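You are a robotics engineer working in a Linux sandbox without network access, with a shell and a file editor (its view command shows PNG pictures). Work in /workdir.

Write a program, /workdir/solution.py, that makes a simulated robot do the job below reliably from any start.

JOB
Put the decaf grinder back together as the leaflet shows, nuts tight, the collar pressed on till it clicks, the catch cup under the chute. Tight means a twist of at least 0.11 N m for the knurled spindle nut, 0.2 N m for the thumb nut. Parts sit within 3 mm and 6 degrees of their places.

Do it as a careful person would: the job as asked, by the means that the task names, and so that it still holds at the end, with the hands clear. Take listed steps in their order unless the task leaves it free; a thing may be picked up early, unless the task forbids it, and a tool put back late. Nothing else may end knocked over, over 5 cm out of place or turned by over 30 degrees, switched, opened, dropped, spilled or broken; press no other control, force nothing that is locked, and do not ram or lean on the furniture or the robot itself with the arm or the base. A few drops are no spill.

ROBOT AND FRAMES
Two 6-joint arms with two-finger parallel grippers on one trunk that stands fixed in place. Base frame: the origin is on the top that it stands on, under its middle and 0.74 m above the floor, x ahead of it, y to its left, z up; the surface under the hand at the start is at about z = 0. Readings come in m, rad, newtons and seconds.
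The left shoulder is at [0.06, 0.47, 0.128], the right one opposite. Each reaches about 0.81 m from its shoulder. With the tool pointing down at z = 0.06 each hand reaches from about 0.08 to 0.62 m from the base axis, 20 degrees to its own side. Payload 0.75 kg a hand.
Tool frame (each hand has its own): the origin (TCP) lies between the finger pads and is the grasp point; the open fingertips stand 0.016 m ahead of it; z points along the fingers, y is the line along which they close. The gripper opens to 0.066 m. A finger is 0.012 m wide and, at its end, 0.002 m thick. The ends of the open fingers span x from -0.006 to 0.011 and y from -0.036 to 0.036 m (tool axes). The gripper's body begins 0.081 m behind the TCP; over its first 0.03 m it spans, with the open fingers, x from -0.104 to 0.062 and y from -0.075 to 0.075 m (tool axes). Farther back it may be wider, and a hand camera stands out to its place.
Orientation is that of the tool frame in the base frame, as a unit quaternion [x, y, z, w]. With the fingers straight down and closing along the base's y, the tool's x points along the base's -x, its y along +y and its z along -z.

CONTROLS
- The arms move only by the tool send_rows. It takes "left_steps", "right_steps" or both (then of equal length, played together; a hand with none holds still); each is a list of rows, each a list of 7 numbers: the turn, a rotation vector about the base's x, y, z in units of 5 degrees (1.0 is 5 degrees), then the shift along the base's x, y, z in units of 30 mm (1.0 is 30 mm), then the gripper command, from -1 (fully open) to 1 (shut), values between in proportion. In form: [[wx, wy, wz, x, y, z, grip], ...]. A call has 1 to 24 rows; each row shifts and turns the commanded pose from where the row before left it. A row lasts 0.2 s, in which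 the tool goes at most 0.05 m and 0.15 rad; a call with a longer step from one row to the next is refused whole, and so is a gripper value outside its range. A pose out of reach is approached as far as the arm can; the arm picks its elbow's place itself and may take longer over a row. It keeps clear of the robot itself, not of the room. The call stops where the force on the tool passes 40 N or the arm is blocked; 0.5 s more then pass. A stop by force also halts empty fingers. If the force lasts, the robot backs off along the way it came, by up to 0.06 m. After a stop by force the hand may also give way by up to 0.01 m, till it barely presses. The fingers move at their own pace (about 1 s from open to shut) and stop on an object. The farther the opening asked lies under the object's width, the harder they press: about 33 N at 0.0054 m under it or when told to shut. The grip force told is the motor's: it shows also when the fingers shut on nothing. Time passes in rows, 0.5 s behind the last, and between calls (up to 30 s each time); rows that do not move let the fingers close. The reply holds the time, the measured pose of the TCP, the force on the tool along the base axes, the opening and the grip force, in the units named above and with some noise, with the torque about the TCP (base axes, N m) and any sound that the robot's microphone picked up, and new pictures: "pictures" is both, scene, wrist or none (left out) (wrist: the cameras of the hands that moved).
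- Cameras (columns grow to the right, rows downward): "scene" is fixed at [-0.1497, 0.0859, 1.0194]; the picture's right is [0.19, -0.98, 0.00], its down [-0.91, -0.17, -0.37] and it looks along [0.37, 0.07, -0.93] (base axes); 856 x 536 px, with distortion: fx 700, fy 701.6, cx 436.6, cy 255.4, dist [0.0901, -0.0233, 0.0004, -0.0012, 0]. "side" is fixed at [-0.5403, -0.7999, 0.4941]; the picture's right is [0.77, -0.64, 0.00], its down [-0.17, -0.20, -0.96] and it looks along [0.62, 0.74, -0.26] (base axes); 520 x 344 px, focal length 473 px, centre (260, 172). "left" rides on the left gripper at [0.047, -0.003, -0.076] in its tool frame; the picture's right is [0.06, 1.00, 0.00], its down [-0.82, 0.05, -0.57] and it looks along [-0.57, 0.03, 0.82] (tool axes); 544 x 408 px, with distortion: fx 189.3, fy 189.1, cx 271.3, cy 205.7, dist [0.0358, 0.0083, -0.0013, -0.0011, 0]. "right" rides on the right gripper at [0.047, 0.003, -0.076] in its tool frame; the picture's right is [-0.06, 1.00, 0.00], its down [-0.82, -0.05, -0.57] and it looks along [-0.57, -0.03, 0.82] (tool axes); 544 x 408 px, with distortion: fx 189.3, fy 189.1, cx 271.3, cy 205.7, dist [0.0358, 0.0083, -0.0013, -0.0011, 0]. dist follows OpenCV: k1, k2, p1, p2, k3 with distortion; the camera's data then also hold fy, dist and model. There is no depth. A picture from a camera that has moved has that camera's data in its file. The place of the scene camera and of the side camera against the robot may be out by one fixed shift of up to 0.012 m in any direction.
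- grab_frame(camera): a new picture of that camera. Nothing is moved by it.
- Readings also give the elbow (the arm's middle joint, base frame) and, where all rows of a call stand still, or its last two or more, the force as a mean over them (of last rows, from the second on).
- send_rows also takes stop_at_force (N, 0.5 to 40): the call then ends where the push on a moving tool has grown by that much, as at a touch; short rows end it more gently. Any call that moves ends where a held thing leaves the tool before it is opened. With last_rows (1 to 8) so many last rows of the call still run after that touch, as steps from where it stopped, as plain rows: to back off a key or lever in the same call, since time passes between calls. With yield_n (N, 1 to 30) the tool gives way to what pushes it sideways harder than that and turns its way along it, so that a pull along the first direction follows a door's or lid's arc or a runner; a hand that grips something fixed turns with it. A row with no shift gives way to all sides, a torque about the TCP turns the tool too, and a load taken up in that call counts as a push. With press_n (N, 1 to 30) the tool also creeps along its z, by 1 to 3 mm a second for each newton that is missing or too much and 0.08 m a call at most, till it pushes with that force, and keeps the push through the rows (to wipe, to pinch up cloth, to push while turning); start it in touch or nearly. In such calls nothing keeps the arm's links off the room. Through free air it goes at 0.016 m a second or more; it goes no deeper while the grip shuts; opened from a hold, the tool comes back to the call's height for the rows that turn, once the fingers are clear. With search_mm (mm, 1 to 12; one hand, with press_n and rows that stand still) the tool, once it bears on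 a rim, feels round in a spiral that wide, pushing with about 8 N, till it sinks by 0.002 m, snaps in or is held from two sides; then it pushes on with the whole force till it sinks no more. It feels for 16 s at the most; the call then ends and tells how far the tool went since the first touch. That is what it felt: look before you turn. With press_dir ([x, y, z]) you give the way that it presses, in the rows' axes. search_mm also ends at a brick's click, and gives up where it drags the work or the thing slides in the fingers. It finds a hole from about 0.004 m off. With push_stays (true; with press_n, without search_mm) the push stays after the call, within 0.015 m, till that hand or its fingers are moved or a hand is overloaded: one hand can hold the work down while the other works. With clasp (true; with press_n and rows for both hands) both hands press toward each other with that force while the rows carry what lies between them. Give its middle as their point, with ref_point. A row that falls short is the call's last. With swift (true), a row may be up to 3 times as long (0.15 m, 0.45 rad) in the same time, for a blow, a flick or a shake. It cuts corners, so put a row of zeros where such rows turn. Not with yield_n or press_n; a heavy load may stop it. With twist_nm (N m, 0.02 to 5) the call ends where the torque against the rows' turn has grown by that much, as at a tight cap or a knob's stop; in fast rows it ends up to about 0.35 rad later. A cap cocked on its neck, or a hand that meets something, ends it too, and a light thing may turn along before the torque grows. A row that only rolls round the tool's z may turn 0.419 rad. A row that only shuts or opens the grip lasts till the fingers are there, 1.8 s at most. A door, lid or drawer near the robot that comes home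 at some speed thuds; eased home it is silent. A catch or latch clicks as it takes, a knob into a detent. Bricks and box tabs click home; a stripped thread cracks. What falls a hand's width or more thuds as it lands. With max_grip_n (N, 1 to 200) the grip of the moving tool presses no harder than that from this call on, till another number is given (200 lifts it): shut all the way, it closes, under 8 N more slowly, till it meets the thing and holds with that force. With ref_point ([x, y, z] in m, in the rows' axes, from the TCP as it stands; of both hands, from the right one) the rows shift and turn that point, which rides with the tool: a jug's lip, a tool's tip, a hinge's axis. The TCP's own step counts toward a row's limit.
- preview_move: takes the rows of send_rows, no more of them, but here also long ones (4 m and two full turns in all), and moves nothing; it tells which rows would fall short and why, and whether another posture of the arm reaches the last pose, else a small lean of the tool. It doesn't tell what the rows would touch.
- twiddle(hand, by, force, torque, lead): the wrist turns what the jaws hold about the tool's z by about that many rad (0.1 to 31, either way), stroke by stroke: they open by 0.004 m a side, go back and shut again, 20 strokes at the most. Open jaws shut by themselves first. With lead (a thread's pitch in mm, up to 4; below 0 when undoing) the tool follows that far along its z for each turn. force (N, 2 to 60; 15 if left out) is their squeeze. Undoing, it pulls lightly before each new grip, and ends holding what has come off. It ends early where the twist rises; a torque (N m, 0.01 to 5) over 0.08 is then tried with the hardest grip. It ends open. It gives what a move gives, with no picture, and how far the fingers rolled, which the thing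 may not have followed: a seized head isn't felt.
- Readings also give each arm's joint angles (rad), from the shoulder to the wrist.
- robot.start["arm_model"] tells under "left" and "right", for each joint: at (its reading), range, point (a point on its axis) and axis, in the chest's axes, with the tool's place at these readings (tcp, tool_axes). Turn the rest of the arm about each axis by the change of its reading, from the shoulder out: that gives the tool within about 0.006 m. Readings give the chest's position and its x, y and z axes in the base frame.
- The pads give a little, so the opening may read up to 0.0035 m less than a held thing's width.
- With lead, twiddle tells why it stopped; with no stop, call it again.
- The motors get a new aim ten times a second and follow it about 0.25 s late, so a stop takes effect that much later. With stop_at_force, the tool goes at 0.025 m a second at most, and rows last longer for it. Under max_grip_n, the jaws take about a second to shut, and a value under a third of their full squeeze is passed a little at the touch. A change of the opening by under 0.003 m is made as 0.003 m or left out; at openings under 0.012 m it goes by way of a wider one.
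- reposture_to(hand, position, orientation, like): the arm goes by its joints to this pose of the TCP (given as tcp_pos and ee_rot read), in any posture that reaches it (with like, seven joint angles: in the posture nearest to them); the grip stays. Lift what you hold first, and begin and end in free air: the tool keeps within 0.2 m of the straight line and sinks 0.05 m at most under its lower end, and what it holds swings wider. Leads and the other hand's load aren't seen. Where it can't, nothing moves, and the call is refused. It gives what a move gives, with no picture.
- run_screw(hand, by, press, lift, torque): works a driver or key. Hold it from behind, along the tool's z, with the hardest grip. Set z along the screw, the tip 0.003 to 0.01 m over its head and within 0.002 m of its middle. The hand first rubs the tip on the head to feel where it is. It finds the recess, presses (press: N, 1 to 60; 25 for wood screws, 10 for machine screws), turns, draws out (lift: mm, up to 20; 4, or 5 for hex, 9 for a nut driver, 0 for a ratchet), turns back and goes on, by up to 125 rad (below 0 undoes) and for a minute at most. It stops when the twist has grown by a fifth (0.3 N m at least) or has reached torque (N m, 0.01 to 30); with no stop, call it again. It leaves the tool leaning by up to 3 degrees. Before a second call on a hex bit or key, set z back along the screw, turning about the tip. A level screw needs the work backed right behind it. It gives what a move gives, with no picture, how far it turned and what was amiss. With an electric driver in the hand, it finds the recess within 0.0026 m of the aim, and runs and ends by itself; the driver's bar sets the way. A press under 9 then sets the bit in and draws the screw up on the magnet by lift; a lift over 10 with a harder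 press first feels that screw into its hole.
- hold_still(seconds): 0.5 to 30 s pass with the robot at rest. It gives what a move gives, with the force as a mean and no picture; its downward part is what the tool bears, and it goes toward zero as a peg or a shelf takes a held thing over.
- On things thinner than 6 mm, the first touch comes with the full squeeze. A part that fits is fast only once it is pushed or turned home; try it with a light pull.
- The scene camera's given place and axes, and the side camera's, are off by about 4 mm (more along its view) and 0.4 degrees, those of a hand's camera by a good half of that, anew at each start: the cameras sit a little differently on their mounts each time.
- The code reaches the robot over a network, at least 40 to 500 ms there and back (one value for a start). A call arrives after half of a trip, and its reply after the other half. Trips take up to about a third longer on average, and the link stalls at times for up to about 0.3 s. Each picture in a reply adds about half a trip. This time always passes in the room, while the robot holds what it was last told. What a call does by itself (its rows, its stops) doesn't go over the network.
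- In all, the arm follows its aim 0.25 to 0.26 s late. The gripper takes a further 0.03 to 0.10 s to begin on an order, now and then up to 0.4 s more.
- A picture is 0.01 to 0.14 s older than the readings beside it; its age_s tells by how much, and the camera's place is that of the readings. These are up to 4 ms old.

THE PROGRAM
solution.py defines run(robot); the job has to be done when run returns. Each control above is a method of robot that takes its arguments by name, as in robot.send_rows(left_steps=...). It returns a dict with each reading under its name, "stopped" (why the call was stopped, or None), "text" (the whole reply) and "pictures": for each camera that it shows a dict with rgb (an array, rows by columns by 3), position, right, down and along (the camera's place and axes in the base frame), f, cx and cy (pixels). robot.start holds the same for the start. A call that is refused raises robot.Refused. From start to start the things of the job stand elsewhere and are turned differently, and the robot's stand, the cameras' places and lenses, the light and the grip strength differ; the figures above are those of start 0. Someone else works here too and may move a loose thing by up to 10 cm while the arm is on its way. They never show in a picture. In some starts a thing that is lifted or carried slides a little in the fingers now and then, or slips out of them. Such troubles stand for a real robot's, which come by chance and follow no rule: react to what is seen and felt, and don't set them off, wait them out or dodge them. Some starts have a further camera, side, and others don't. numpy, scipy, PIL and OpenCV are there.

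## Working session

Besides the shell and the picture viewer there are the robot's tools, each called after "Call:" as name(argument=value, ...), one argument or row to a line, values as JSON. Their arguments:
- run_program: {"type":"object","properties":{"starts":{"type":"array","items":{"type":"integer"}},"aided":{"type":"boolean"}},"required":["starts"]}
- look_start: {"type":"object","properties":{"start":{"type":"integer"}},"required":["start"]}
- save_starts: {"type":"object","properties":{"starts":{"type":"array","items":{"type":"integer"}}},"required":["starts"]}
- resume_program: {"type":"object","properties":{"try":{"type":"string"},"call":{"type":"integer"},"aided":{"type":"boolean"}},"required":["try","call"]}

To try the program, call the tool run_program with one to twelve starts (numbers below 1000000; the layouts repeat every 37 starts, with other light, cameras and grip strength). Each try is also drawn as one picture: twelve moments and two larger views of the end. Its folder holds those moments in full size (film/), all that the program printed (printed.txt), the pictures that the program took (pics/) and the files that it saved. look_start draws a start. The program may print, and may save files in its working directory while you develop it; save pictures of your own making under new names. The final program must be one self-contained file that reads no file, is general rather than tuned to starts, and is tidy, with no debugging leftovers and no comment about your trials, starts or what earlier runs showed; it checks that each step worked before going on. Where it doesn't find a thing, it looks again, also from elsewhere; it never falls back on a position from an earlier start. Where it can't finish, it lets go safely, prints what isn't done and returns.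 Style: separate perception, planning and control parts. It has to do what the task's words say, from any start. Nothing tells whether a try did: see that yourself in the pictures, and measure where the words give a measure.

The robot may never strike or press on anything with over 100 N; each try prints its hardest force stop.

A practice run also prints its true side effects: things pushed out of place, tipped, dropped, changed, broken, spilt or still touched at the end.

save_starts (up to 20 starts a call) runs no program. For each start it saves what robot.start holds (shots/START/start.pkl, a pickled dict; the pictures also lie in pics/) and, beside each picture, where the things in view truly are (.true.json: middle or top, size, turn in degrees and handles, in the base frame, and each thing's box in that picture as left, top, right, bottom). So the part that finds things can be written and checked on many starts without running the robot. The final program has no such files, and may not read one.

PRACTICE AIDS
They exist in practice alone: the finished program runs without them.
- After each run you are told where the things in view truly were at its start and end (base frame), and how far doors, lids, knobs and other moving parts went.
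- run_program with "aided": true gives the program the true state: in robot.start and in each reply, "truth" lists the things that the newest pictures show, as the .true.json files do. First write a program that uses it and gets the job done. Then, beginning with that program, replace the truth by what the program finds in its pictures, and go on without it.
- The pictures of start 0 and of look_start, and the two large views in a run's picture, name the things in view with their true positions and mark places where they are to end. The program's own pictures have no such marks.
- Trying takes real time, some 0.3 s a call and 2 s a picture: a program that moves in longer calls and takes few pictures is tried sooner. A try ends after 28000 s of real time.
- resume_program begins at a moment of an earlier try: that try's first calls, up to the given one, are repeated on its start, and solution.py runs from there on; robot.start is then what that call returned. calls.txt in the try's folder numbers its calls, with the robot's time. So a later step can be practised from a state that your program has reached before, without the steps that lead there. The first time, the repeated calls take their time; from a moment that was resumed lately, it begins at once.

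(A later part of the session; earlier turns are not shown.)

```bash
cd /workdir && cat src/a_geometry.py src/b_robot.py src/c_grinder.py
```

```text
"""Put the decaf grinder back together as its leaflet shows.

The file has six parts: geometry, the models of robot and grinder, perception, planning, control, and the job.
Lengths are in metres and poses are 4 x 4 matrices. A twist is a turn (rotation vector) followed by a shift.
"""
from copy import copy
from dataclasses import dataclass, replace
from itertools import cycle, islice, product

import cv2
import numpy as np
from scipy.linalg import block_diag
from scipy.optimize import linear_sum_assignment
from scipy.spatial import ConvexHull
from scipy.spatial.transform import Rotation

MM = 0.001
DOWN = np.array([0.0, 0.0, -1.0])


class Stuck(Exception):
    """The job cannot go on."""


class Mishap(Exception):
    """A try at a step has failed, and the step has to begin again."""


class Slipped(Mishap):
    """A part has left the fingers."""


# ======================================================================================================================
# Geometry
# ======================================================================================================================

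def pose(turn=(0, 0, 0), shift=(0, 0, 0)):
    matrix = np.eye(4)
    matrix[:3, :3] = cv2.Rodrigues(np.array(turn, float))[0]
    matrix[:3, 3] = shift
    return matrix


def upright(x=0.0, y=0.0, z=0.0, yaw=0.0):
    return pose((0, 0, yaw), (x, y, z))


def twisted(twist):
    return pose(twist[:3], twist[3:])


def inverse(matrix):
    result = np.eye(4)
    result[:3, :3] = matrix[:3, :3].T
    result[:3, 3] = -matrix[:3, :3].T @ matrix[:3, 3]
    return result


def carry(matrix, points):
    return np.asarray(points, float) @ matrix[:3, :3].T + matrix[:3, 3]


def turn_of(rotation):
    return Rotation.from_matrix(rotation[:3, :3]).as_rotvec()


def twist_between(first, second):
    """The twist, in the axes of the first pose, that leads to the second."""
    step = inverse(first) @ second
    return np.r_[turn_of(step), step[:3, 3]]


def adjoint(matrix):
    """Maps small twists in the axes of a pose to twists in the axes of its parent."""
    result = np.zeros((6, 6))
    result[:3, :3] = result[3:, 3:] = matrix[:3, :3]
    result[3:, :3] = np.cross(matrix[:3, 3], matrix[:3, :3].T).T
    return result


def lifted(matrix, height):
    return upright(z=height) @ matrix


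def heading(vector):
    return np.arctan2(vector[1], vector[0])


def wrapped(angle, period=2 * np.pi):
    return (angle + period / 2) % period - period / 2


def gap(first, second):
    """Distance between two places, seen from above."""
    return np.hypot(first[0] - second[0], first[1] - second[1])


def circle(radius, z=0.0, count=12, centre=(0.0, 0.0)):
    angles = np.arange(count) * 2 * np.pi / count
    return np.c_[centre[0] + radius * np.cos(angles), centre[1] + radius * np.sin(angles), np.full(count, z)]


def corners(low, high):
    return np.array(list(product(*zip(low, high))), float)


class Solid:
    """A convex body, given by its corners."""

    def __init__(self, points, margin=0.0):
        self.points = np.asarray(points, float)
        planes = np.unique(ConvexHull(self.points).equations.round(7), axis=0)
        self.normals, self.offsets = planes[:, :3], planes[:, 3] - margin

    def moved(self, place):
        solid = copy(self)
        solid.points, solid.normals = carry(place, self.points), self.normals @ place[:3, :3].T
        solid.offsets = self.offsets - solid.normals @ place[:3, 3]
        return solid

    def gap(self, point):
        return (self.normals @ point + self.offsets).max()

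    def hides(self, eye, points):
        """Which of the points the eye cannot see past this body."""
        start = self.normals @ eye + self.offsets
        slope = (points - eye) @ self.normals.T
        crossing = -start / np.where(np.abs(slope) < 1e-12, 1e-12, slope)
        enters = np.where(slope < 0, crossing, 0).max(axis=1)
        leaves = np.where(slope >= 0, crossing, 1).min(axis=1)
        return enters < np.minimum(leaves, 1) - 1e-3


def cylinder(radius, height, margin=0.0):
    return Solid(np.r_[circle(1.02 * radius), circle(1.02 * radius, height)], margin)


# ======================================================================================================================
# Model of the robot
# ======================================================================================================================

SIDES = ("left", "right")
MIRROR = {"left": -1.0, "right": 1.0}
SHOULDER = {"left": np.array([0.06, 0.47, 0.128]), "right": np.array([0.06, -0.47, 0.128])}
UPPER_ARM, FOREARM, HAND = np.array([0.05955, 0.0, 0.3]), 0.3, 0.1997
JOINTS_LOW = np.array([-2.9, -1.6, 0.42, -2.6, 0.25, -2.95])
JOINTS_HIGH = np.array([2.9, 1.16, 2.85, 2.6, 2.14, 2.95])
FULL_OPENING = 0.066
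FINGERTIP = 16.3 * MM
FINGER = np.array([[8.68, 0.15, 16.35], [-1.75, 0.13, 16.34], [19.82, 24.1, -38.91], [-25.17, 6.2, -53.72],
                   [-1.7, 2.0, 16.3], [8.7, 2.0, 16.3], [-27.0, 28.0, -54.0], [21.0, 42.0, -60.0],
                   [-28.0, 42.0, -78.0], [21.0, 42.0, -78.0], [-28.0, 8.0, -78.0], [10.0, 12.0, -78.0]]) * MM
FINGER_SOLID = Solid(FINGER, margin=1.2 * MM)


def camera_mount(side):
    """Where a hand's camera is meant to sit in the tool frame."""
    roll = np.radians(90 + 3.46 * MIRROR[side])
    return pose((0, 0, roll), (47.0 * MM, 2.82 * MM * MIRROR[side], -76.0 * MM)) @ pose((np.radians(-35.13), 0, 0))


def finger_poses(opening):
    """The frames of both fingers in the tool frame; the second is mirrored."""
    return [np.diag([1.0, sign, 1.0, 1.0]) @ upright(y=opening / 2) for sign in (1, -1)]


def links(side, joints):
    """The frame of each joint of an arm, and last the tool's."""
    mirror = MIRROR[side]
    steps = [((0, 0, mirror * joints[0]), SHOULDER[side]), ((0, joints[1], 0), (0, 0, 0)),
             ((0, joints[2], 0), UPPER_ARM), ((0, 0, mirror * joints[3]), (0, 0, FOREARM)),
             ((0, joints[4], 0), (0, 0, 0)), ((0, 0, mirror * joints[5]), (0, 0, 0)), ((0, 0, 0), (0, 0, HAND))]
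    frames = [np.eye(4)]
    for turn, shift in steps:
        frames.append(frames[-1] @ pose(turn, shift))
    return frames[1:]


def forward(side, joints):
    return links(side, joints)[-1]


def joint_twists(side, joints):
    """The tool's pose, and the twist in its own axes that each joint gives it."""
    *frames, tool = links(side, joints)
    axes = np.array([frame[:3, 1] if k in (1, 2, 4) else MIRROR[side] * frame[:3, 2] for k, frame in enumerate(frames)])
    shifts = np.cross(axes, [tool[:3, 3] - frame[:3, 3] for frame in frames])
    return tool, np.vstack([(axes @ tool[:3, :3]).T, (shifts @ tool[:3, :3]).T])


def backward(side, tool):
    """The joint angles, elbow up, that give a tool pose; the arm is stretched where it is too short."""
    wrist = tool[:3, 3] - HAND * tool[:3, 2] - SHOULDER[side]
    upper, kink = np.linalg.norm(UPPER_ARM), np.arctan2(UPPER_ARM[0], UPPER_ARM[2])
    bend = np.arccos(np.clip((wrist @ wrist - upper ** 2 - FOREARM ** 2) / (2 * upper * FOREARM), -1, 1))
    lean = np.arctan2(np.hypot(*wrist[:2]), wrist[2]) - np.arctan2(FOREARM * np.sin(bend), upper + FOREARM * np.cos(bend))
    hand = (pose((0, 0, heading(wrist))) @ pose((0, lean + bend, 0)))[:3, :3].T @ tool[:3, :3]
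    mirror = MIRROR[side]
    return np.array([mirror * heading(wrist), lean - kink, bend + kink, mirror * np.arctan2(hand[1, 2], hand[0, 2]),
                     np.arccos(np.clip(hand[2, 2], -1, 1)), mirror * np.arctan2(hand[2, 1], -hand[2, 0])])


def joint_room(joints):
    """How far the nearest joint is from the end of its useful range."""
    return min((joints - JOINTS_LOW).min(), (JOINTS_HIGH - joints).min())


def pointing_down(place, yaw=0.0, tilt=0.0):
    """A tool pose. The camera looks along the heading yaw; tilt swings the fingers forward that way."""
    return pose((0, 0, yaw), place) @ pose((0, np.pi - tilt, 0))


def box_points(low, high, spacing=0.018):
    """Points on the faces of a box."""
    points = np.array(list(product(*[np.linspace(a, b, 2 + int((b - a) / spacing)) for a, b in zip(low, high)])))
    return points[((points == low) | (points == high)).any(axis=1)]


def finger_points():
    heights = np.array([11, 3, -6, -17, -30, -45, -60, -76])
    back, front, outside = (np.interp(-heights, (-16.3, 39, 60), sizes)
                            for sizes in ((-1.8, -22, -28), (8.7, 20, 21), (2, 24, 42)))
    return np.array([[a + share * (b - a), y, z] for a, b, outer, z in zip(back, front, outside, heights)
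                     for share in (0, 0.5, 1) for y in (0, outer)]) * MM


HAND_BOXES = np.array([[[-38, -75, -150], [38, 75, -80]], [[30, -22, -110], [63, 22, -66]],
                       [[-105, -26, -150], [-38, 26, -92]]]) * MM
HAND_POINTS, FINGER_POINTS = np.concatenate([box_points(*box) for box in HAND_BOXES]), finger_points()
PLINTHS = [solid.moved(upright(*SHOULDER[side][:2])) for side in SIDES
           for solid in (cylinder(0.108, 0.02), cylinder(0.062, 0.17))]
TRUNK = cylinder(0.055, 1.0)


def arm_balls(side, joints, tool, opening):
    """Centres and radii of balls that cover an arm, with the room that each of its parts needs."""
    frames = links(side, joints)
    shoulder, elbow, wrist = (frames[k][:3, 3] for k in (1, 2, 4))
    bones = np.r_[np.linspace(shoulder, elbow, 6)[4:], np.linspace(elbow, wrist, 9), np.linspace(wrist, tool[:3, 3], 9)[1:3]]
    fingers = np.concatenate([carry(tool @ frame, FINGER_POINTS) for frame in finger_poses(opening)])
    return (np.r_[bones, carry(tool, HAND_POINTS), fingers],
            np.repeat([0.05, 0.007, 0.0025], [len(bones), len(HAND_POINTS), len(fingers)]))


# ======================================================================================================================
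# Model of the grinder
# ======================================================================================================================

def rim(radius, z, centre=(0.0, 0.0)):
    """Points and tangents of a level circle; a negative radius gives the edge of a hole."""
    points = circle(abs(radius), z, int(np.clip(abs(radius) / (0.35 * MM), 16, 56)), centre)
    tangents = np.cross([0, 0, 1], points - [*centre, z]) / radius
    return points, tangents


def line(start, end, count):
    start, end = np.array(start, float), np.array(end, float)
    points = start + ((np.arange(count) + 0.5) / count)[:, None] * (end - start)
    return points, np.tile((end - start) / np.linalg.norm(end - start), (count, 1))


def strip(start, end, width, count):
    """Both long edges of a level strip."""
    start, end = np.array(start, float), np.array(end, float)
    across = np.cross(end - start, [0, 0, 1]) * width / 2 / np.linalg.norm(end - start)
    return joined([line(start + across, end + across, count), line(end - across, start - across, count)])


def joined(edges):
    return tuple(np.concatenate(column) for column in zip(*edges))


def chosen(edges, keep):
    return edges[0][keep], edges[1][keep]


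def box_outline(low, high, rounding, eye, axes):
    """Those edges of a rounded box, along the given axes, that stand against the background for this eye."""
    low, high = np.array(low) + rounding, np.array(high) - rounding
    edges = [(np.zeros((0, 3)), np.zeros((0, 3)))]
    for axis, first, second in product(axes, (-1, 1), (-1, 1)):
        across, signs = [(axis + 1) % 3, (axis + 2) % 3], np.array([first, second])
        start = low.copy()
        start[across] = np.where(signs > 0, high[across], low[across])
        toward = (eye - start)[across] * signs
        options = wrapped(heading(toward) + np.array([-1, 1]) * np.arccos(min(1, rounding / np.hypot(*toward))))
        angle = options[np.abs(options - np.pi / 4).argmin()]
        if 0.1 < angle < np.pi / 2 - 0.1:
            outward = np.zeros(3)
            outward[across] = signs * [np.cos(angle), np.sin(angle)]
            ends = [start + rounding * outward, start + rounding * outward + np.eye(3)[axis] * (high - low)[axis]]
            order = 1 if np.cross(ends[1] - ends[0], eye - start) @ outward > 0 else -1
            edges.append(line(*ends[::order], max(4, int((high - low)[axis] / (8 * MM)))))
    return joined(edges)


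class Motor:
    """The motor in its own frame: the origin lies under the middle of the plate, and the chute points along -y."""
    plate = np.array([[-94.8, -90.6, 0.0], [94.8, 90.6, 13.4]]) * MM
    body = np.array([[-87.4, -18.5, 0.0], [87.4, 85.6, 100.0]]) * MM
    plate_rounding, body_rounding = 6.6 * MM, 8.9 * MM
    spindle = np.array([0.0, 31.0, 154.1]) * MM
    stud = np.array([66.0, 31.0, 119.3]) * MM
    spindle_tip, stud_tip = 3.2 * MM, 3.1 * MM
    rail_end = np.array([29.4, -73.0, 19.0]) * MM
    rail_width = 3.65 * MM
    cup_stop = -24.0 * MM
    tint = (-0.35, -0.36, -0.41)
    chute = np.array([[-8.0, -50.0, 77.0], [8.0, -18.0, 100.0]]) * MM
    blocks = [Solid(corners(*body), 2 * MM), Solid(corners(*chute), 2 * MM)]

    def __init__(self):
        self.bare_posts = [self.spindle, self.stud, self.stud * [-1, 1, 1]]
        self.solids = [Solid(corners(*box)) for box in (self.plate, self.body, self.chute)]
        self.solids += [cylinder(4 * MM, post[2] + MM).moved(upright(*post[:2])) for post in self.bare_posts]
        self.solids.append(Solid(corners(self.rail_end * [-1.07, 1, 0], self.rail_end * [1.07, 0, 1])))

    def edges(self, eye):
        rails = [strip(end, [end[0], self.cup_stop - 3 * MM, end[2]], self.rail_width, 8)
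                 for end in (self.rail_end, self.rail_end * [-1, 1, 1])]
        low = joined([box_outline(*self.plate, self.plate_rounding, eye, (0, 1)), *rails])
        edges = [chosen(low, ~np.any([block.hides(eye, low[0]) for block in self.blocks], axis=0))]
        body = box_outline(*self.body, self.body_rounding, eye, (0, 1, 2))
        behind = body[0] + (body[0] - eye) * ((body[0][:, 2] - self.plate[1, 2]) / (eye[2] - body[0][:, 2]))[:, None]
        edges.append(chosen(body, (np.abs(behind[:, :2]) > self.plate[1, :2] + 4 * MM).any(axis=1)))
        for post in self.bare_posts:
            tip = rim(self.stud_tip if post[0] else self.spindle_tip, post[2], post[:2])
            edges.append(chosen(tip, (tip[0] - post) @ (eye - post) < 0.06 * self.stud_tip * np.linalg.norm(eye - post)))
        return joined(edges)


class Leaflet:
    """The leaflet stands like a tent. The origin lies under the middle of its face's foot, and y points behind it."""
    width, height, lean, depth = 0.42, 0.265, 0.152, 0.193
    tint = (0.45, -0.27, -0.37)
    solid = Solid([[x, *corner] for x, corner in product((-width / 2, width / 2), ((0, 0), (lean, height), (depth, 0)))])


class Fingers:
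    """The edges of both fingers that the hand's own camera sees against the room."""

    def __init__(self, opening):
        tip, heel, front, back = FINGER[:4]
        one = joined([line(tip + 0.03 * (front - tip), tip + 0.7 * (front - tip), 16),
                      line(heel + 0.15 * (tip - heel), heel + 0.85 * (tip - heel), 6),
                      line(heel + 0.8 * (back - heel), heel + 0.03 * (back - heel), 16)])
        self.outline = joined([(carry(frame, one[0]), one[1] @ frame[:3, :3] * frame[1, 1])
                               for frame in finger_poses(opening)])

    def edges(self, _eye):
        return self.outline


class Kind:
    """A kind of loose part, standing upright on its own origin. Lengths are given in millimetres.

    rims: the radius and height of each edge that shows from above, the top's outer edge first.
    grip: its width where it is held, and the height of the fingertips then.
    tint: the colour of its top, as Overhead measures it.
    """
    period = None

    def __init__(self, name, radius, height, rims, grip, tint):
        self.name, self.radius, self.height = name, radius * MM, height * MM
        self.rims = np.array(rims) * MM
        self.width, self.tip = np.array(grip) * MM
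        self.tint = tint
        self.outline = joined([rim(*each) for each in self.rims] + self.details())
        self.crown = cylinder(self.rims[0, 0], self.rims[0, 1], margin=0.5 * MM)
        self.solids = [cylinder(self.radius, self.height)]

    def details(self):
        return []

    def edges(self, eye):
        points = self.outline[0]
        return chosen(self.outline, (points[:, 2] > self.rims[0, 1] - MM) | ~self.crown.hides(eye, points))


class Housing(Kind):
    period = np.pi
    ear = np.array([66.0, 12.0, 8.0]) * MM

    def __init__(self, *sizes):
        super().__init__(*sizes)
        reach, radius, height = self.ear
        self.solids.append(Solid(corners((-reach - radius, -radius, 0), (reach + radius, radius, height))))

    def details(self):
        reach, radius, height = self.ear
        edges = []
        for x in (-reach, reach):
            eye = rim(radius, height, (x, 0))
            edges += [rim(-4.25 * MM, height, (x, 0)), chosen(eye, np.abs(eye[0][:, 0]) > reach - 0.7 * radius)]
        return edges


class Sweeper(Kind):
    period = np.pi / 2

    def details(self):
        return [strip(end * [0.6, 0.6, 1], end, 2.5 * MM, 5) for end in circle(16.5 * MM, self.height, 4)]


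BEARING = Kind("brass bearing", 10.5, 8, [(10.35, 8), (-4.23, 8)], (21, 1.2), (0, -0.07, 0.41))
SWEEPER = Sweeper("sweeper", 17.4, 9, [(7.57, 9), (-4.19, 9), (17.35, 2.6)], (34.6, 1.0), (0.35, -0.27, -0.38))
CONE = Kind("cone burr", 17.3, 20, [(8.94, 20), (-4.27, 20)], (34.6, 0.8), (-0.14, -0.24, -0.39))
BUSH = Kind("red bush", 8.8, 9, [(8.56, 9), (-4.22, 9)], (17.4, 1.2), (-0.46, 0.42, -0.3))
SPINDLE_NUT = Kind("knurled spindle nut", 10.6, 12, [(10.45, 12), (-4.0, 12)], (20.6, 2.0), (-0.76, -0.18, -0.32))
HOUSING = Housing("burr housing", 28.6, 34, [(28.47, 34), (-24.88, 34)], (57, 16), (0.04, -0.22, -0.34))
THUMB_NUT = Kind("thumb nut", 12.7, 14, [(12.63, 14), (-3.9, 14)], (25, 2.5), (0.1, -0.05, 0.43))
RING = Kind("ring burr", 24.2, 28, [(23.9, 28), (-18.2, 28)], (48, 20.5), (0, -0.24, -0.41))
COLLAR = Kind("grind collar", 32.7, 30, [(26.0, 30), (-20.1, 30), (32.7, 18.4)], (52, 21), (-0.58, -0.23, -0.41))
HOPPER = Kind("bean hopper", 29, 75, [(29.0, 75), (-26.15, 75)], (58, 52), (-0.13, 0.16, 0.22))
LID = Kind("knobbed lid", 29.2, 28, [(9.7, 27), (29.25, 8.7)], (20, 15), (-0.63, -0.28, -0.47))
CUP = Kind("catch cup", 26, 58, [(25.15, 57)], (51, 33), (0, -0.24, -0.37))
KINDS = (BEARING, SWEEPER, CONE, BUSH, SPINDLE_NUT, HOUSING, THUMB_NUT, RING, COLLAR, HOPPER, LID, CUP)


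class Step:
    """A step of the leaflet: where a part goes in the motor's frame. Lengths are given in millimetres.

    entry and seat: the heights of the part's foot where it first meets what it goes on, and where it is home.
    """

    def __init__(self, kind, place, entry, seat):
        self.kind, self.place, self.entry, self.seat = kind, np.array(place) * MM, entry * MM, seat * MM

    def at(self, height):
        return upright(*self.place, height)

    def path(self):
        """The part's poses, from where it hovers in free air to where the fingers let go."""
        return [self.at(self.entry + HOVER), self.at(self.entry), self.at(self.seat)]


class OverSpindle(Step):
    """A part that has to pass over the spindle before it meets its seat."""

    def path(self):
        return [self.at(max(self.entry, SPINDLE_TOP + 4 * MM) + HOVER), self.at(self.entry), self.at(self.seat)]


class Screwing(Step):
    """A nut. Its thread begins at the height start, and it has to end with the given twist."""
    PITCH, LIFT = 1.25 * MM, 1.5 * MM

    def __init__(self, kind, place, entry, start, seat, twist):
        super().__init__(kind, place, entry, seat)
        self.start, self.twist = start * MM, twist


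class Clicking(OverSpindle):
    """A part that is pressed home."""


class Sliding(Step):
    """A part that slides in along the motor's y."""
    RUN = 0.027

    def path(self):
        outside = upright(y=-self.RUN) @ self.at(self.entry)
        return [lifted(outside, Motor.body[1, 2]), lifted(outside, Motor.body[1, 2] / 2), outside, self.at(self.entry)]


HOVER = 0.025
SPINDLE, SPINDLE_TOP = (0, 31), 155 * MM
STEPS = (Step(BEARING, SPINDLE, 155, 100), Step(SWEEPER, SPINDLE, 155, 108), Step(CONE, SPINDLE, 155, 117),
         Step(BUSH, SPINDLE, 155, 137), Screwing(SPINDLE_NUT, SPINDLE, 155, 154.4, 146.8, 0.11),
         OverSpindle(HOUSING, SPINDLE, 120, 100),
         Screwing(THUMB_NUT, (-66, 31), 120, 115.5, 108, 0.2), Screwing(THUMB_NUT, (66, 31), 120, 115.5, 108, 0.2),
         OverSpindle(RING, SPINDLE, 134, 114), Clicking(COLLAR, SPINDLE, 140, 126),
         OverSpindle(HOPPER, SPINDLE, 156, 145), Step(LID, SPINDLE, 220, 213), Sliding(CUP, (0, -54.5), 15, 12))
```

```bash
cd /workdir && cat src/d_fit.py src/e_survey.py src/f_overhead.py
```

```text
# ======================================================================================================================
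# Perception: pictures, and models fitted to their edges
# ======================================================================================================================

def sample(image, pixels):
    flat = pixels.reshape(len(pixels), -1, 2).astype(np.float32)
    values = cv2.remap(image, flat, None, cv2.INTER_LINEAR, borderMode=cv2.BORDER_REPLICATE)
    return values.reshape(pixels.shape[:-1] + image.shape[2:])


def grain_of(image):
    """The direction of the edge at each pixel, as a vector at the doubled angle; it is short where the edge is faint."""
    right, down = (cv2.Sobel(image, cv2.CV_32F, k, 1 - k, scale=1 / 8) for k in (1, 0))
    xx, yy, xy = (np.einsum("ijk,ijk->ij", *pair) for pair in ((right, right), (down, down), (right, down)))
    strength = np.sqrt(xx + yy) + 1e-3
    return np.dstack([xx - yy, 2 * xy]) / (strength * (strength + 14))[..., None]


def given_pose(picture):
    axes = np.array([picture["right"], picture["down"], picture["along"]], float).T
    return pose(turn_of(axes), picture["position"])


class View:
    """One picture. Points are given in the camera's frame: right, down and along."""

    def __init__(self, picture, rig, posture):
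        self.rig, self.posture = rig, posture
        self.image = cv2.GaussianBlur(np.asarray(picture["rgb"], np.float32), (0, 0), 0.6)
        self.focal = np.array([picture["f"], picture.get("fy", picture["f"])])
        self.centre = np.array([picture["cx"], picture["cy"]])
        self.distortion = picture.get("dist", (0.0,) * 5)
        self.size = np.array(self.image.shape[1::-1])
        self.screens = []
        self._grain = {}

    @property
    def camera(self):
        return self.rig.camera(self.posture)[0]

    def project(self, points):
        depth = np.maximum(points[..., 2], 1e-3)
        x, y = np.clip(points[..., 0] / depth, -3, 3), np.clip(points[..., 1] / depth, -3, 3)
        k1, k2, p1, p2, k3 = self.distortion
        square = x * x + y * y
        radial = 1 + square * (k1 + square * (k2 + square * k3))
        return self.centre + self.focal * np.stack([x * radial + 2 * p1 * x * y + p2 * (square + 2 * x * x),
                                                    y * radial + p1 * (square + 2 * y * y) + 2 * p2 * x * y], axis=-1)

    def frames(self, pixels, border=4):
        return ((pixels > border) & (pixels < self.size - 1 - border)).all(axis=-1)

    def shows(self, points):
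        """Which points lie in the picture and behind none of its screens (solids, with their poses)."""
        shown = self.frames(self.project(points)) & (points[:, 2] > 0.02)
        for solid, place in self.screens:
            local = inverse(place)
            shown &= ~solid.hides(local[:3, 3], carry(local, points))
        return shown

    def grain(self, blur):
        if not self._grain:
            self._grain[0] = grain_of(self.image)
        if blur not in self._grain:
            self._grain[blur] = cv2.GaussianBlur(self._grain[0], (0, 0), blur)
        return self._grain[blur]

    def nearest_edges(self, pixels, normals, reach):
        """The offset along each normal to the strongest edge near by, and a weight for it."""
        steps = np.arange(-reach - 1, reach + 1.01, 0.25)
        lines = pixels[:, None] + steps[None, :, None] * normals[:, None]
        along = normals[:, None, ::-1] * [-0.7, 0.7]
        profile = sum(sample(self.image, lines + k * along) for k in (-1, 0, 1)) / 3
        contrast, steps = np.linalg.norm(profile[:, 6:] - profile[:, :-6], axis=2), steps[3:-3]
        peaks = np.zeros_like(contrast)
        peaks[:, 1:-1] = (contrast[:, 1:-1] >= contrast[:, 2:]) & (contrast[:, 1:-1] > contrast[:, :-2])
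        best = (contrast * peaks * np.exp(-0.5 * (steps / reach) ** 2)).argmax(axis=1).clip(1, len(steps) - 2)
        rows = np.arange(len(best))
        before, top, after = (contrast[rows, best + k] for k in (-1, 0, 1))
        offsets = steps[best] + 0.25 * np.clip(0.5 * (before - after) / np.minimum(before - 2 * top + after, -1e-6), -1, 1)
        return offsets, np.clip((top - 4) / 14, 0, 1) * peaks[rows, best]


class Outline:
    """The visible edge points of a shape at a pose in a view, and how a twist of the shape moves their pixels."""

    def __init__(self, view, shape, place):
        points, tangents = shape.edges(inverse(place)[:3, 3])
        shown = view.shows(carry(place, points))
        self.share = shown.mean()
        self.points, tangents = points[shown], tangents[shown]
        self.pixels = view.project(carry(place, self.points))
        slopes = np.stack([view.project(carry(place, self.points + 1e-5 * axis)) - self.pixels for axis in np.eye(3)], 2) / 1e-5
        along = np.einsum("nij,nj->ni", slopes, tangents)
        self.normals = along[:, ::-1] * [-1, 1] / np.linalg.norm(along, axis=1, keepdims=True)
        self.motion = np.concatenate([np.cross(self.points[:, None], slopes), slopes], axis=2)
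        self.outward_motion = np.einsum("ni,nij->nj", self.normals, self.motion)

    def support(self, view, twists, blur):
        """How well the picture's edges run along the outline after each of the twists."""
        pixels = self.pixels + (twists @ self.motion.reshape(-1, 6).T).reshape(len(twists), -1, 2)
        doubled = np.c_[self.normals[:, 0] ** 2 - self.normals[:, 1] ** 2, 2 * self.normals.prod(axis=1)]
        return sample(view.grain(blur), pixels).reshape(len(twists), -1) @ doubled.ravel() / len(doubled)


@dataclass
class Fit:
    """A shape's pose in the camera's frame, with what the edges alone tell about twists from there."""
    place: np.ndarray
    quality: float = 0.0
    share: float = 0.0
    information: np.ndarray = None
    pull: np.ndarray = None

    def measurement(self, jitter):
        """The twist that the edges tell, and its information once the covariance jitter is allowed for."""
        kept = np.linalg.inv(np.eye(6) + self.information @ jitter)
        information = kept @ self.information
        return np.linalg.solve(information + np.eye(6), kept @ self.pull), information


def rough_fit(view, shape, guess, root):
    """Searches, on ever finer grids, those directions of doubt that move the outline by more than a pixel."""
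    place, span = guess, None
    while True:
        outline = Outline(view, shape, place)
        if len(outline.points) < 12:
            return place
        if span is None:
            _, sizes, ways = np.linalg.svd(outline.outward_motion @ root / np.sqrt(len(outline.points)), full_matrices=False)
            span, ways = 3.2 * sizes, ways @ root.T / np.maximum(sizes, 1e-6)[:, None]
        step = 0.7
        while np.prod(2 * np.floor(span / step) + 1) > 6000:
            step *= 1.1
        grid = np.array(list(product(*[np.arange(-count, count + 1) * step for count in np.floor(span / step)])))
        place = place @ twisted(grid[outline.support(view, grid @ ways, round(0.8 * step, 1)).argmax()] @ ways)
        if step < 0.9:
            return place
        span = np.minimum(span, 1.8 * step)


def fit_shape(view, shape, guess, doubt):
    """Fits a shape's edges, from a guess of its pose and the covariance of a twist from that guess."""
    place = rough_fit(view, shape, guess, np.linalg.cholesky(doubt))
    prior = np.zeros((7, 7))
    prior[:6, :6], prior[6, 6] = np.linalg.inv(doubt), 0.15 ** -2
    swell = 0.0
    for reach in (3.0, 2.0, 1.5, 1.5):
        outline = Outline(view, shape, place)
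        if len(outline.points) < 12:
            return Fit(guess)
        offsets, trust = view.nearest_edges(outline.pixels, outline.normals, reach)
        slopes = np.c_[outline.outward_motion, np.ones(len(offsets))]
        so_far, step = np.r_[twist_between(guess, place), 0.0], np.r_[np.zeros(6), swell]
        for _ in range(4):
            misses = offsets - slopes @ step
            weights = trust / (1 + (4 * misses / reach) ** 2) / (0.2 * reach) ** 2
            normal = slopes.T @ (slopes * weights[:, None])
            step = np.linalg.solve(normal + prior, slopes.T @ (weights * offsets) - prior @ so_far)
        place, swell = place @ twisted(step[:6]), step[6]
    misses = offsets - slopes @ step
    pull = slopes.T @ (weights * misses) - prior[6] * swell
    shared = normal[:6, 6] / (normal[6, 6] + prior[6, 6])
    return Fit(place, np.mean(trust * (np.abs(misses) < 0.7)), outline.share,
               normal[:6, :6] - np.outer(shared, normal[6, :6]), pull[:6] - shared * pull[6])


def refit(view, shape, fit):
    """Searches more widely round a fit, which may have caught the wrong edges."""
    from_middle = adjoint(upright(z=0.05))
    doubt = from_middle @ np.diag(np.square([0.015] * 3 + [0.002] * 3)) @ from_middle.T
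    while (wider := fit_shape(view, shape, fit.place, doubt)).quality > fit.quality + 0.04:
        fit = wider
    return fit


# ======================================================================================================================
# Perception: where the hands, cameras and things truly are
# ======================================================================================================================

class Unknowns:
    """Some numbers that the survey estimates, with a first guess and its standard deviations."""

    def __init__(self, guess, spread):
        self.guess, self.spread = np.array(guess, float), np.array(spread, float)
        self.value = self.guess.copy()


class ArmRig(Unknowns):
    """How an arm differs from its readings: joint offsets, a twist of its foot, and a twist of its camera."""

    def __init__(self, side):
        super().__init__(np.zeros(18), [0.015, 0.012, 0.015, 0.04, 0.04, 0.04, 0.006, 0.006, 0.001, 0.005, 0.005, 0.005,
                                        0.004, 0.004, 0.004, 0.0025, 0.0025, 0.0025])
        self.side = side

    def _foot(self):
        return pose(shift=SHOULDER[self.side]) @ twisted(self.value[6:12]) @ pose(shift=-SHOULDER[self.side])

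    def mount(self):
        return camera_mount(self.side) @ twisted(self.value[12:])

    def tool(self, joints):
        """The true tool pose at these readings."""
        return self._foot() @ forward(self.side, joints + self.value[:6])

    def joints(self, tool):
        """The readings at which the tool truly has this pose."""
        return backward(self.side, inverse(self._foot()) @ tool) - self.value[:6]

    def camera(self, joints):
        """The true camera pose, and the twist in its own axes that each unknown gives it."""
        tool, twists = joint_twists(self.side, joints + self.value[:6])
        mount = self.mount()
        from_foot = adjoint(inverse(tool @ mount) @ pose(shift=SHOULDER[self.side]))
        return self._foot() @ tool @ mount, np.c_[adjoint(inverse(mount)) @ twists, from_foot, np.eye(6)]


class FixedRig(Unknowns):
    """How a fixed camera differs from its given pose."""

    def __init__(self):
        super().__init__(np.zeros(6), [0.008] * 3 + [0.008] * 3)

    def camera(self, given):
        return given @ twisted(self.value), np.eye(6)


class Spot(Unknowns):
    """Where a thing stands on the table: x, y and yaw."""

    def __init__(self, x, y, yaw=0.0, spread=0.012, yaw_spread=0.06):
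        super().__init__([x, y, yaw], [spread, spread, yaw_spread])

    def pose(self):
        return upright(*self.value[:2], yaw=self.value[2])

    def slopes(self):
        slopes = np.zeros((6, 3))
        slopes[3:5, :2], slopes[2, 2] = self.pose()[:2, :2].T, 1.0
        return slopes


class Survey:
    """Robust least squares over everything that the cameras have measured."""
    JITTER = np.diag(np.square([0.0012] * 3 + [0.0002, 0.0002, 0.0004]))

    def __init__(self):
        self.sightings = []
        self.columns, self.covariance = {}, np.zeros((0, 0))

    def _enrol(self, unknowns):
        if unknowns not in self.columns:
            start = len(self.covariance)
            self.columns[unknowns] = slice(start, start + len(unknowns.value))
            self.covariance = np.pad(self.covariance, (0, len(unknowns.value)))
            self.covariance[start:, start:] = np.diag(unknowns.spread ** 2)

    def _expect(self, rig, posture, spot):
        """The pose of a spot (or, for None, of the tool) in a camera's frame, and its slopes to all unknowns."""
        slopes = np.zeros((6, len(self.covariance)))
        if spot is None:
            place, camera_slopes = inverse(rig.mount()), np.eye(6, 18, 12)
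        else:
            camera, camera_slopes = rig.camera(posture)
            place = inverse(camera) @ spot.pose()
            slopes[:, self.columns[spot]] = spot.slopes()
        slopes[:, self.columns[rig]] = -adjoint(inverse(place)) @ camera_slopes
        return place, slopes

    def _jitter(self, place):
        into_shape = adjoint(inverse(place))
        return into_shape @ self.JITTER @ into_shape.T

    def measure(self, view, shape, spot):
        """Fits a shape where the survey expects it."""
        for unknowns in (view.rig, spot):
            if unknowns is not None:
                self._enrol(unknowns)
        place, slopes = self._expect(view.rig, view.posture, spot)
        return fit_shape(view, shape, place, slopes @ self.covariance @ slopes.T + self._jitter(place))

    def add(self, view, spot, fit):
        seen, information = fit.measurement(self._jitter(fit.place))
        self.sightings.append((view.rig, view.posture, spot, fit.place, information, seen))
        self.solve()

    def solve(self):
        used = {unknowns for sighting in self.sightings for unknowns in (sighting[0], sighting[2])}
        self.columns, self.covariance = {}, np.zeros((0, 0))
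        for unknowns in [item for sighting in self.sightings for item in (sighting[0], sighting[2]) if item in used - {None}]:
            self._enrol(unknowns)
        prior = 1 / np.diag(self.covariance)
        for turn in range(4):
            normal = np.diag(prior)
            pull = prior * np.concatenate([unknowns.guess - unknowns.value for unknowns in self.columns])
            for age, (rig, posture, spot, measured, information, seen) in enumerate(self.sightings[::-1]):
                place, slopes = self._expect(rig, posture, spot)
                miss = seen - twist_between(measured, place)
                weight = 1.0 if age == turn == 0 else 1 / (1 + miss @ information @ miss / 25)
                normal += weight * slopes.T @ information @ slopes
                pull += weight * slopes.T @ information @ miss
            self.covariance = np.linalg.inv(normal)
            step = self.covariance @ pull
            for unknowns, columns in self.columns.items():
                unknowns.value += step[columns]


# ======================================================================================================================
# Perception: the whole bench from above
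# ======================================================================================================================

class Overhead:
    """Many views laid together: level slices through the room, as they would look from straight above.

    A tint is the logarithm of green, of red over green and of green over blue, each less that of the bench's wood.
    """
    CELL, LOW, PATCHES, PATCH = 0.002, np.array([-0.02, -0.5]), (68, 110), 6
    TINT_SPREAD, GLARE = np.array([0.45, 0.12, 0.2]), np.array([0.7, -0.27, -0.35])

    def __init__(self, views, solids):
        self.views, self.solids, self._slices = views, solids, {}
        middles = (np.moveaxis(np.indices(self.PATCHES), 0, -1).reshape(-1, 2) + 0.5) * self.PATCH - 0.5
        self.middles = self.place_of(middles)
        self.woods = []
        for view in views:
            pixels, weights = self._sight(view, 0.0)
            self.woods.append(np.median(sample(view.image, pixels[weights >= 0.05 * weights.max()]), axis=0))

    def place_of(self, cell):
        return self.LOW + self.CELL * np.asarray(cell)

    def _sight(self, view, height):
        """Where a view has the middle of each patch, and a weight that grows with how sharply it is seen."""
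        camera, points = view.camera, np.c_[self.middles, np.full(len(self.middles), height)]
        local = carry(inverse(camera), points)
        shown = view.shows(local)
        for solid in self.solids:
            shown[shown] = ~solid.hides(camera[:3, 3], points[shown])
        sharpness = view.focal[0] * MM * (camera[2, 3] - height) / np.linalg.norm(local, axis=1) / np.maximum(local[:, 2], 0.02)
        shown = cv2.erode(shown.reshape(self.PATCHES).astype(np.uint8), np.ones((3, 3)))
        return view.project(local).reshape(*self.PATCHES, 2), shown * sharpness.reshape(self.PATCHES) ** 3

    def slice(self, height):
        """The tints and the grain of edges at a height, and which cells are seen at all."""
        level = round(height / 0.004)
        if level not in self._slices:
            sums, total = 0.0, 1e-9
            for view, wood in zip(self.views, self.woods):
                pixels, weights = (cv2.resize(each.astype(np.float32), None, fx=self.PATCH, fy=self.PATCH)
                                   for each in self._sight(view, level * 0.004))
                image = sample(view.image, pixels)
                sums = sums + weights[..., None] * np.dstack([(image + 8) / (wood + 8), grain_of(image)])
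                total = total + weights
            seen, means = total > 0.002, sums / total[..., None]
            tints = np.log(np.where(seen[..., None], means[..., :3], 1)) @ np.float32([[0, 1, 0], [1, -1, 1], [0, 0, -1]])
            self._slices[level] = tints, means[..., 3:], seen
        return self._slices[level]

    def _offsets(self, reach):
        count = int(reach / self.CELL) + 3
        return np.mgrid[-count:count + 1, -count:count + 1] * self.CELL

    def _likeness(self, tints, tint):
        return np.exp(-0.5 * np.square((tints - tint) / self.TINT_SPREAD).sum(axis=-1)).astype(np.float32)

    def peaks(self, scores, count):
        """The best few scores that lie apart, each with its place."""
        cells = np.argwhere((scores == cv2.dilate(scores, np.ones((15, 15)))) & (scores > 0.02))
        return sorted(((scores[tuple(cell)], self.place_of(cell)) for cell in cells), key=lambda peak: -peak[0])[:count]

    def standing(self, kind):
        """For each cell, how much it looks like the place of an upright part of this kind."""
        edges = 0.0
        for radius, height in kind.rims:
            x, y = self._offsets(abs(radius))
            square = x * x + y * y + 1e-12
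            ring = np.clip(1 - np.abs(np.sqrt(square) - abs(radius)) / self.CELL, 0, 1) / square
            grain = self.slice(height)[1] / np.float32((ring * square).sum())
            edges += weighed(grain[..., 0], ring * (y * y - x * x)) + weighed(grain[..., 1], ring * 2 * x * y)
        outer, top = kind.rims[0]
        hole = max(0.0, -kind.rims[:2, 0].min())
        distance = np.hypot(*self._offsets(outer))
        face = np.clip(0.5 + (distance - hole) / self.CELL, 0, 1) * np.clip(0.5 + (outer - distance) / self.CELL, 0, 1)
        tints, glaring = weighed(self.slice(top)[0], face / face.sum()), 0.6 * np.array(kind.tint) + 0.4 * self.GLARE
        colour = np.maximum(self._likeness(tints, kind.tint), 0.7 * self._likeness(tints, glaring))
        return edges / len(kind.rims) * (0.2 + 0.8 * colour)

    def housing_yaw(self, place):
        reach, radius, height = HOUSING.ear
        yaws = np.arange(0, np.pi, 0.02)
        along = np.outer([-1, 1], np.linspace(0.6 * reach, reach + 0.7 * radius, 9)).ravel()
        cells = (place + along[None, :, None] * np.c_[np.cos(yaws), np.sin(yaws)][:, None] - self.LOW) / self.CELL
        metal = cv2.GaussianBlur(self._likeness(self.slice(height)[0], HOUSING.tint), (0, 0), 3)
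        return yaws[sample(metal, cells[..., ::-1]).sum(axis=1).argmax()]

    def motor_places(self):
        green = self._likeness(self.slice(Motor.body[1, 2] / 2)[0] * [0.6, 2.5, 1], np.multiply(Motor.tint, [0.6, 2.5, 1]))
        return [place for _, place in self.peaks(cv2.GaussianBlur(green, (0, 0), 0.06 / self.CELL), 2)]

    def leaflet(self):
        """The leaflet's pose, found by the foot of its face, where paper meets wood; None if that does not show."""
        tints, _, seen = self.slice(0.0)
        paper = (self._likeness(tints, Leaflet.tint) - self._likeness(tints, 0.0)) * seen
        x, y = self._offsets(0.75 * Leaflet.width)
        found = []
        for yaw in -np.pi / 2 + np.arange(-0.6, 0.61, 0.03):
            along, behind = np.abs(x * np.cos(yaw) + y * np.sin(yaw)), y * np.cos(yaw) - x * np.sin(yaw)
            band = (np.abs(behind) < 0.012) & (along < 0.7 * Leaflet.width)
            margin = band & (behind > 0) & (along < Leaflet.width / 2)
            pattern = margin / margin.sum() - (band & ~margin) / (band & ~margin).sum()
            found += [(score, upright(*place, yaw=yaw)) for score, place in self.peaks(weighed(paper, pattern), 1)]
        score, place = max(found, key=lambda pair: pair[0], default=(0.0, None))
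        self.last = score
        return place if score > 0.6 else None

    def clutter(self, height=0.13):
        """Solids for the walls beyond the bench's far and left edges, and for all that covers much of its wood."""
        tints, _, seen = self.slice(0.0)
        wood = seen & (self._likeness(tints * [0.5, 1, 1], 0.0) > 0.3)
        far, left = (np.flatnonzero(wood.sum(axis) > 0.15 * seen.sum(axis) + 10).max() for axis in (1, 0))
        x, y = self.place_of((far, left))
        solids = [Solid(corners((x, -1, 0), (x + 1, 1, 1))), Solid(corners((-1, y, 0), (1, y + 1, 1)))]
        covered = cv2.morphologyEx((seen & ~wood)[:far - 8, :left - 8].astype(np.uint8), cv2.MORPH_OPEN, np.ones((9, 9)))
        for contour in cv2.findContours(covered, cv2.RETR_EXTERNAL, cv2.CHAIN_APPROX_SIMPLE)[0]:
            if cv2.contourArea(contour) * self.CELL ** 2 > 0.004:
                outline = self.place_of(cv2.boxPoints(cv2.minAreaRect(contour))[:, ::-1])
                solids.append(Solid([[*corner, z] for corner in outline for z in (0, height)]))
        return solids


def weighed(image, pattern):
    return cv2.filter2D(image, -1, pattern.astype(np.float32), borderType=cv2.BORDER_CONSTANT)
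```

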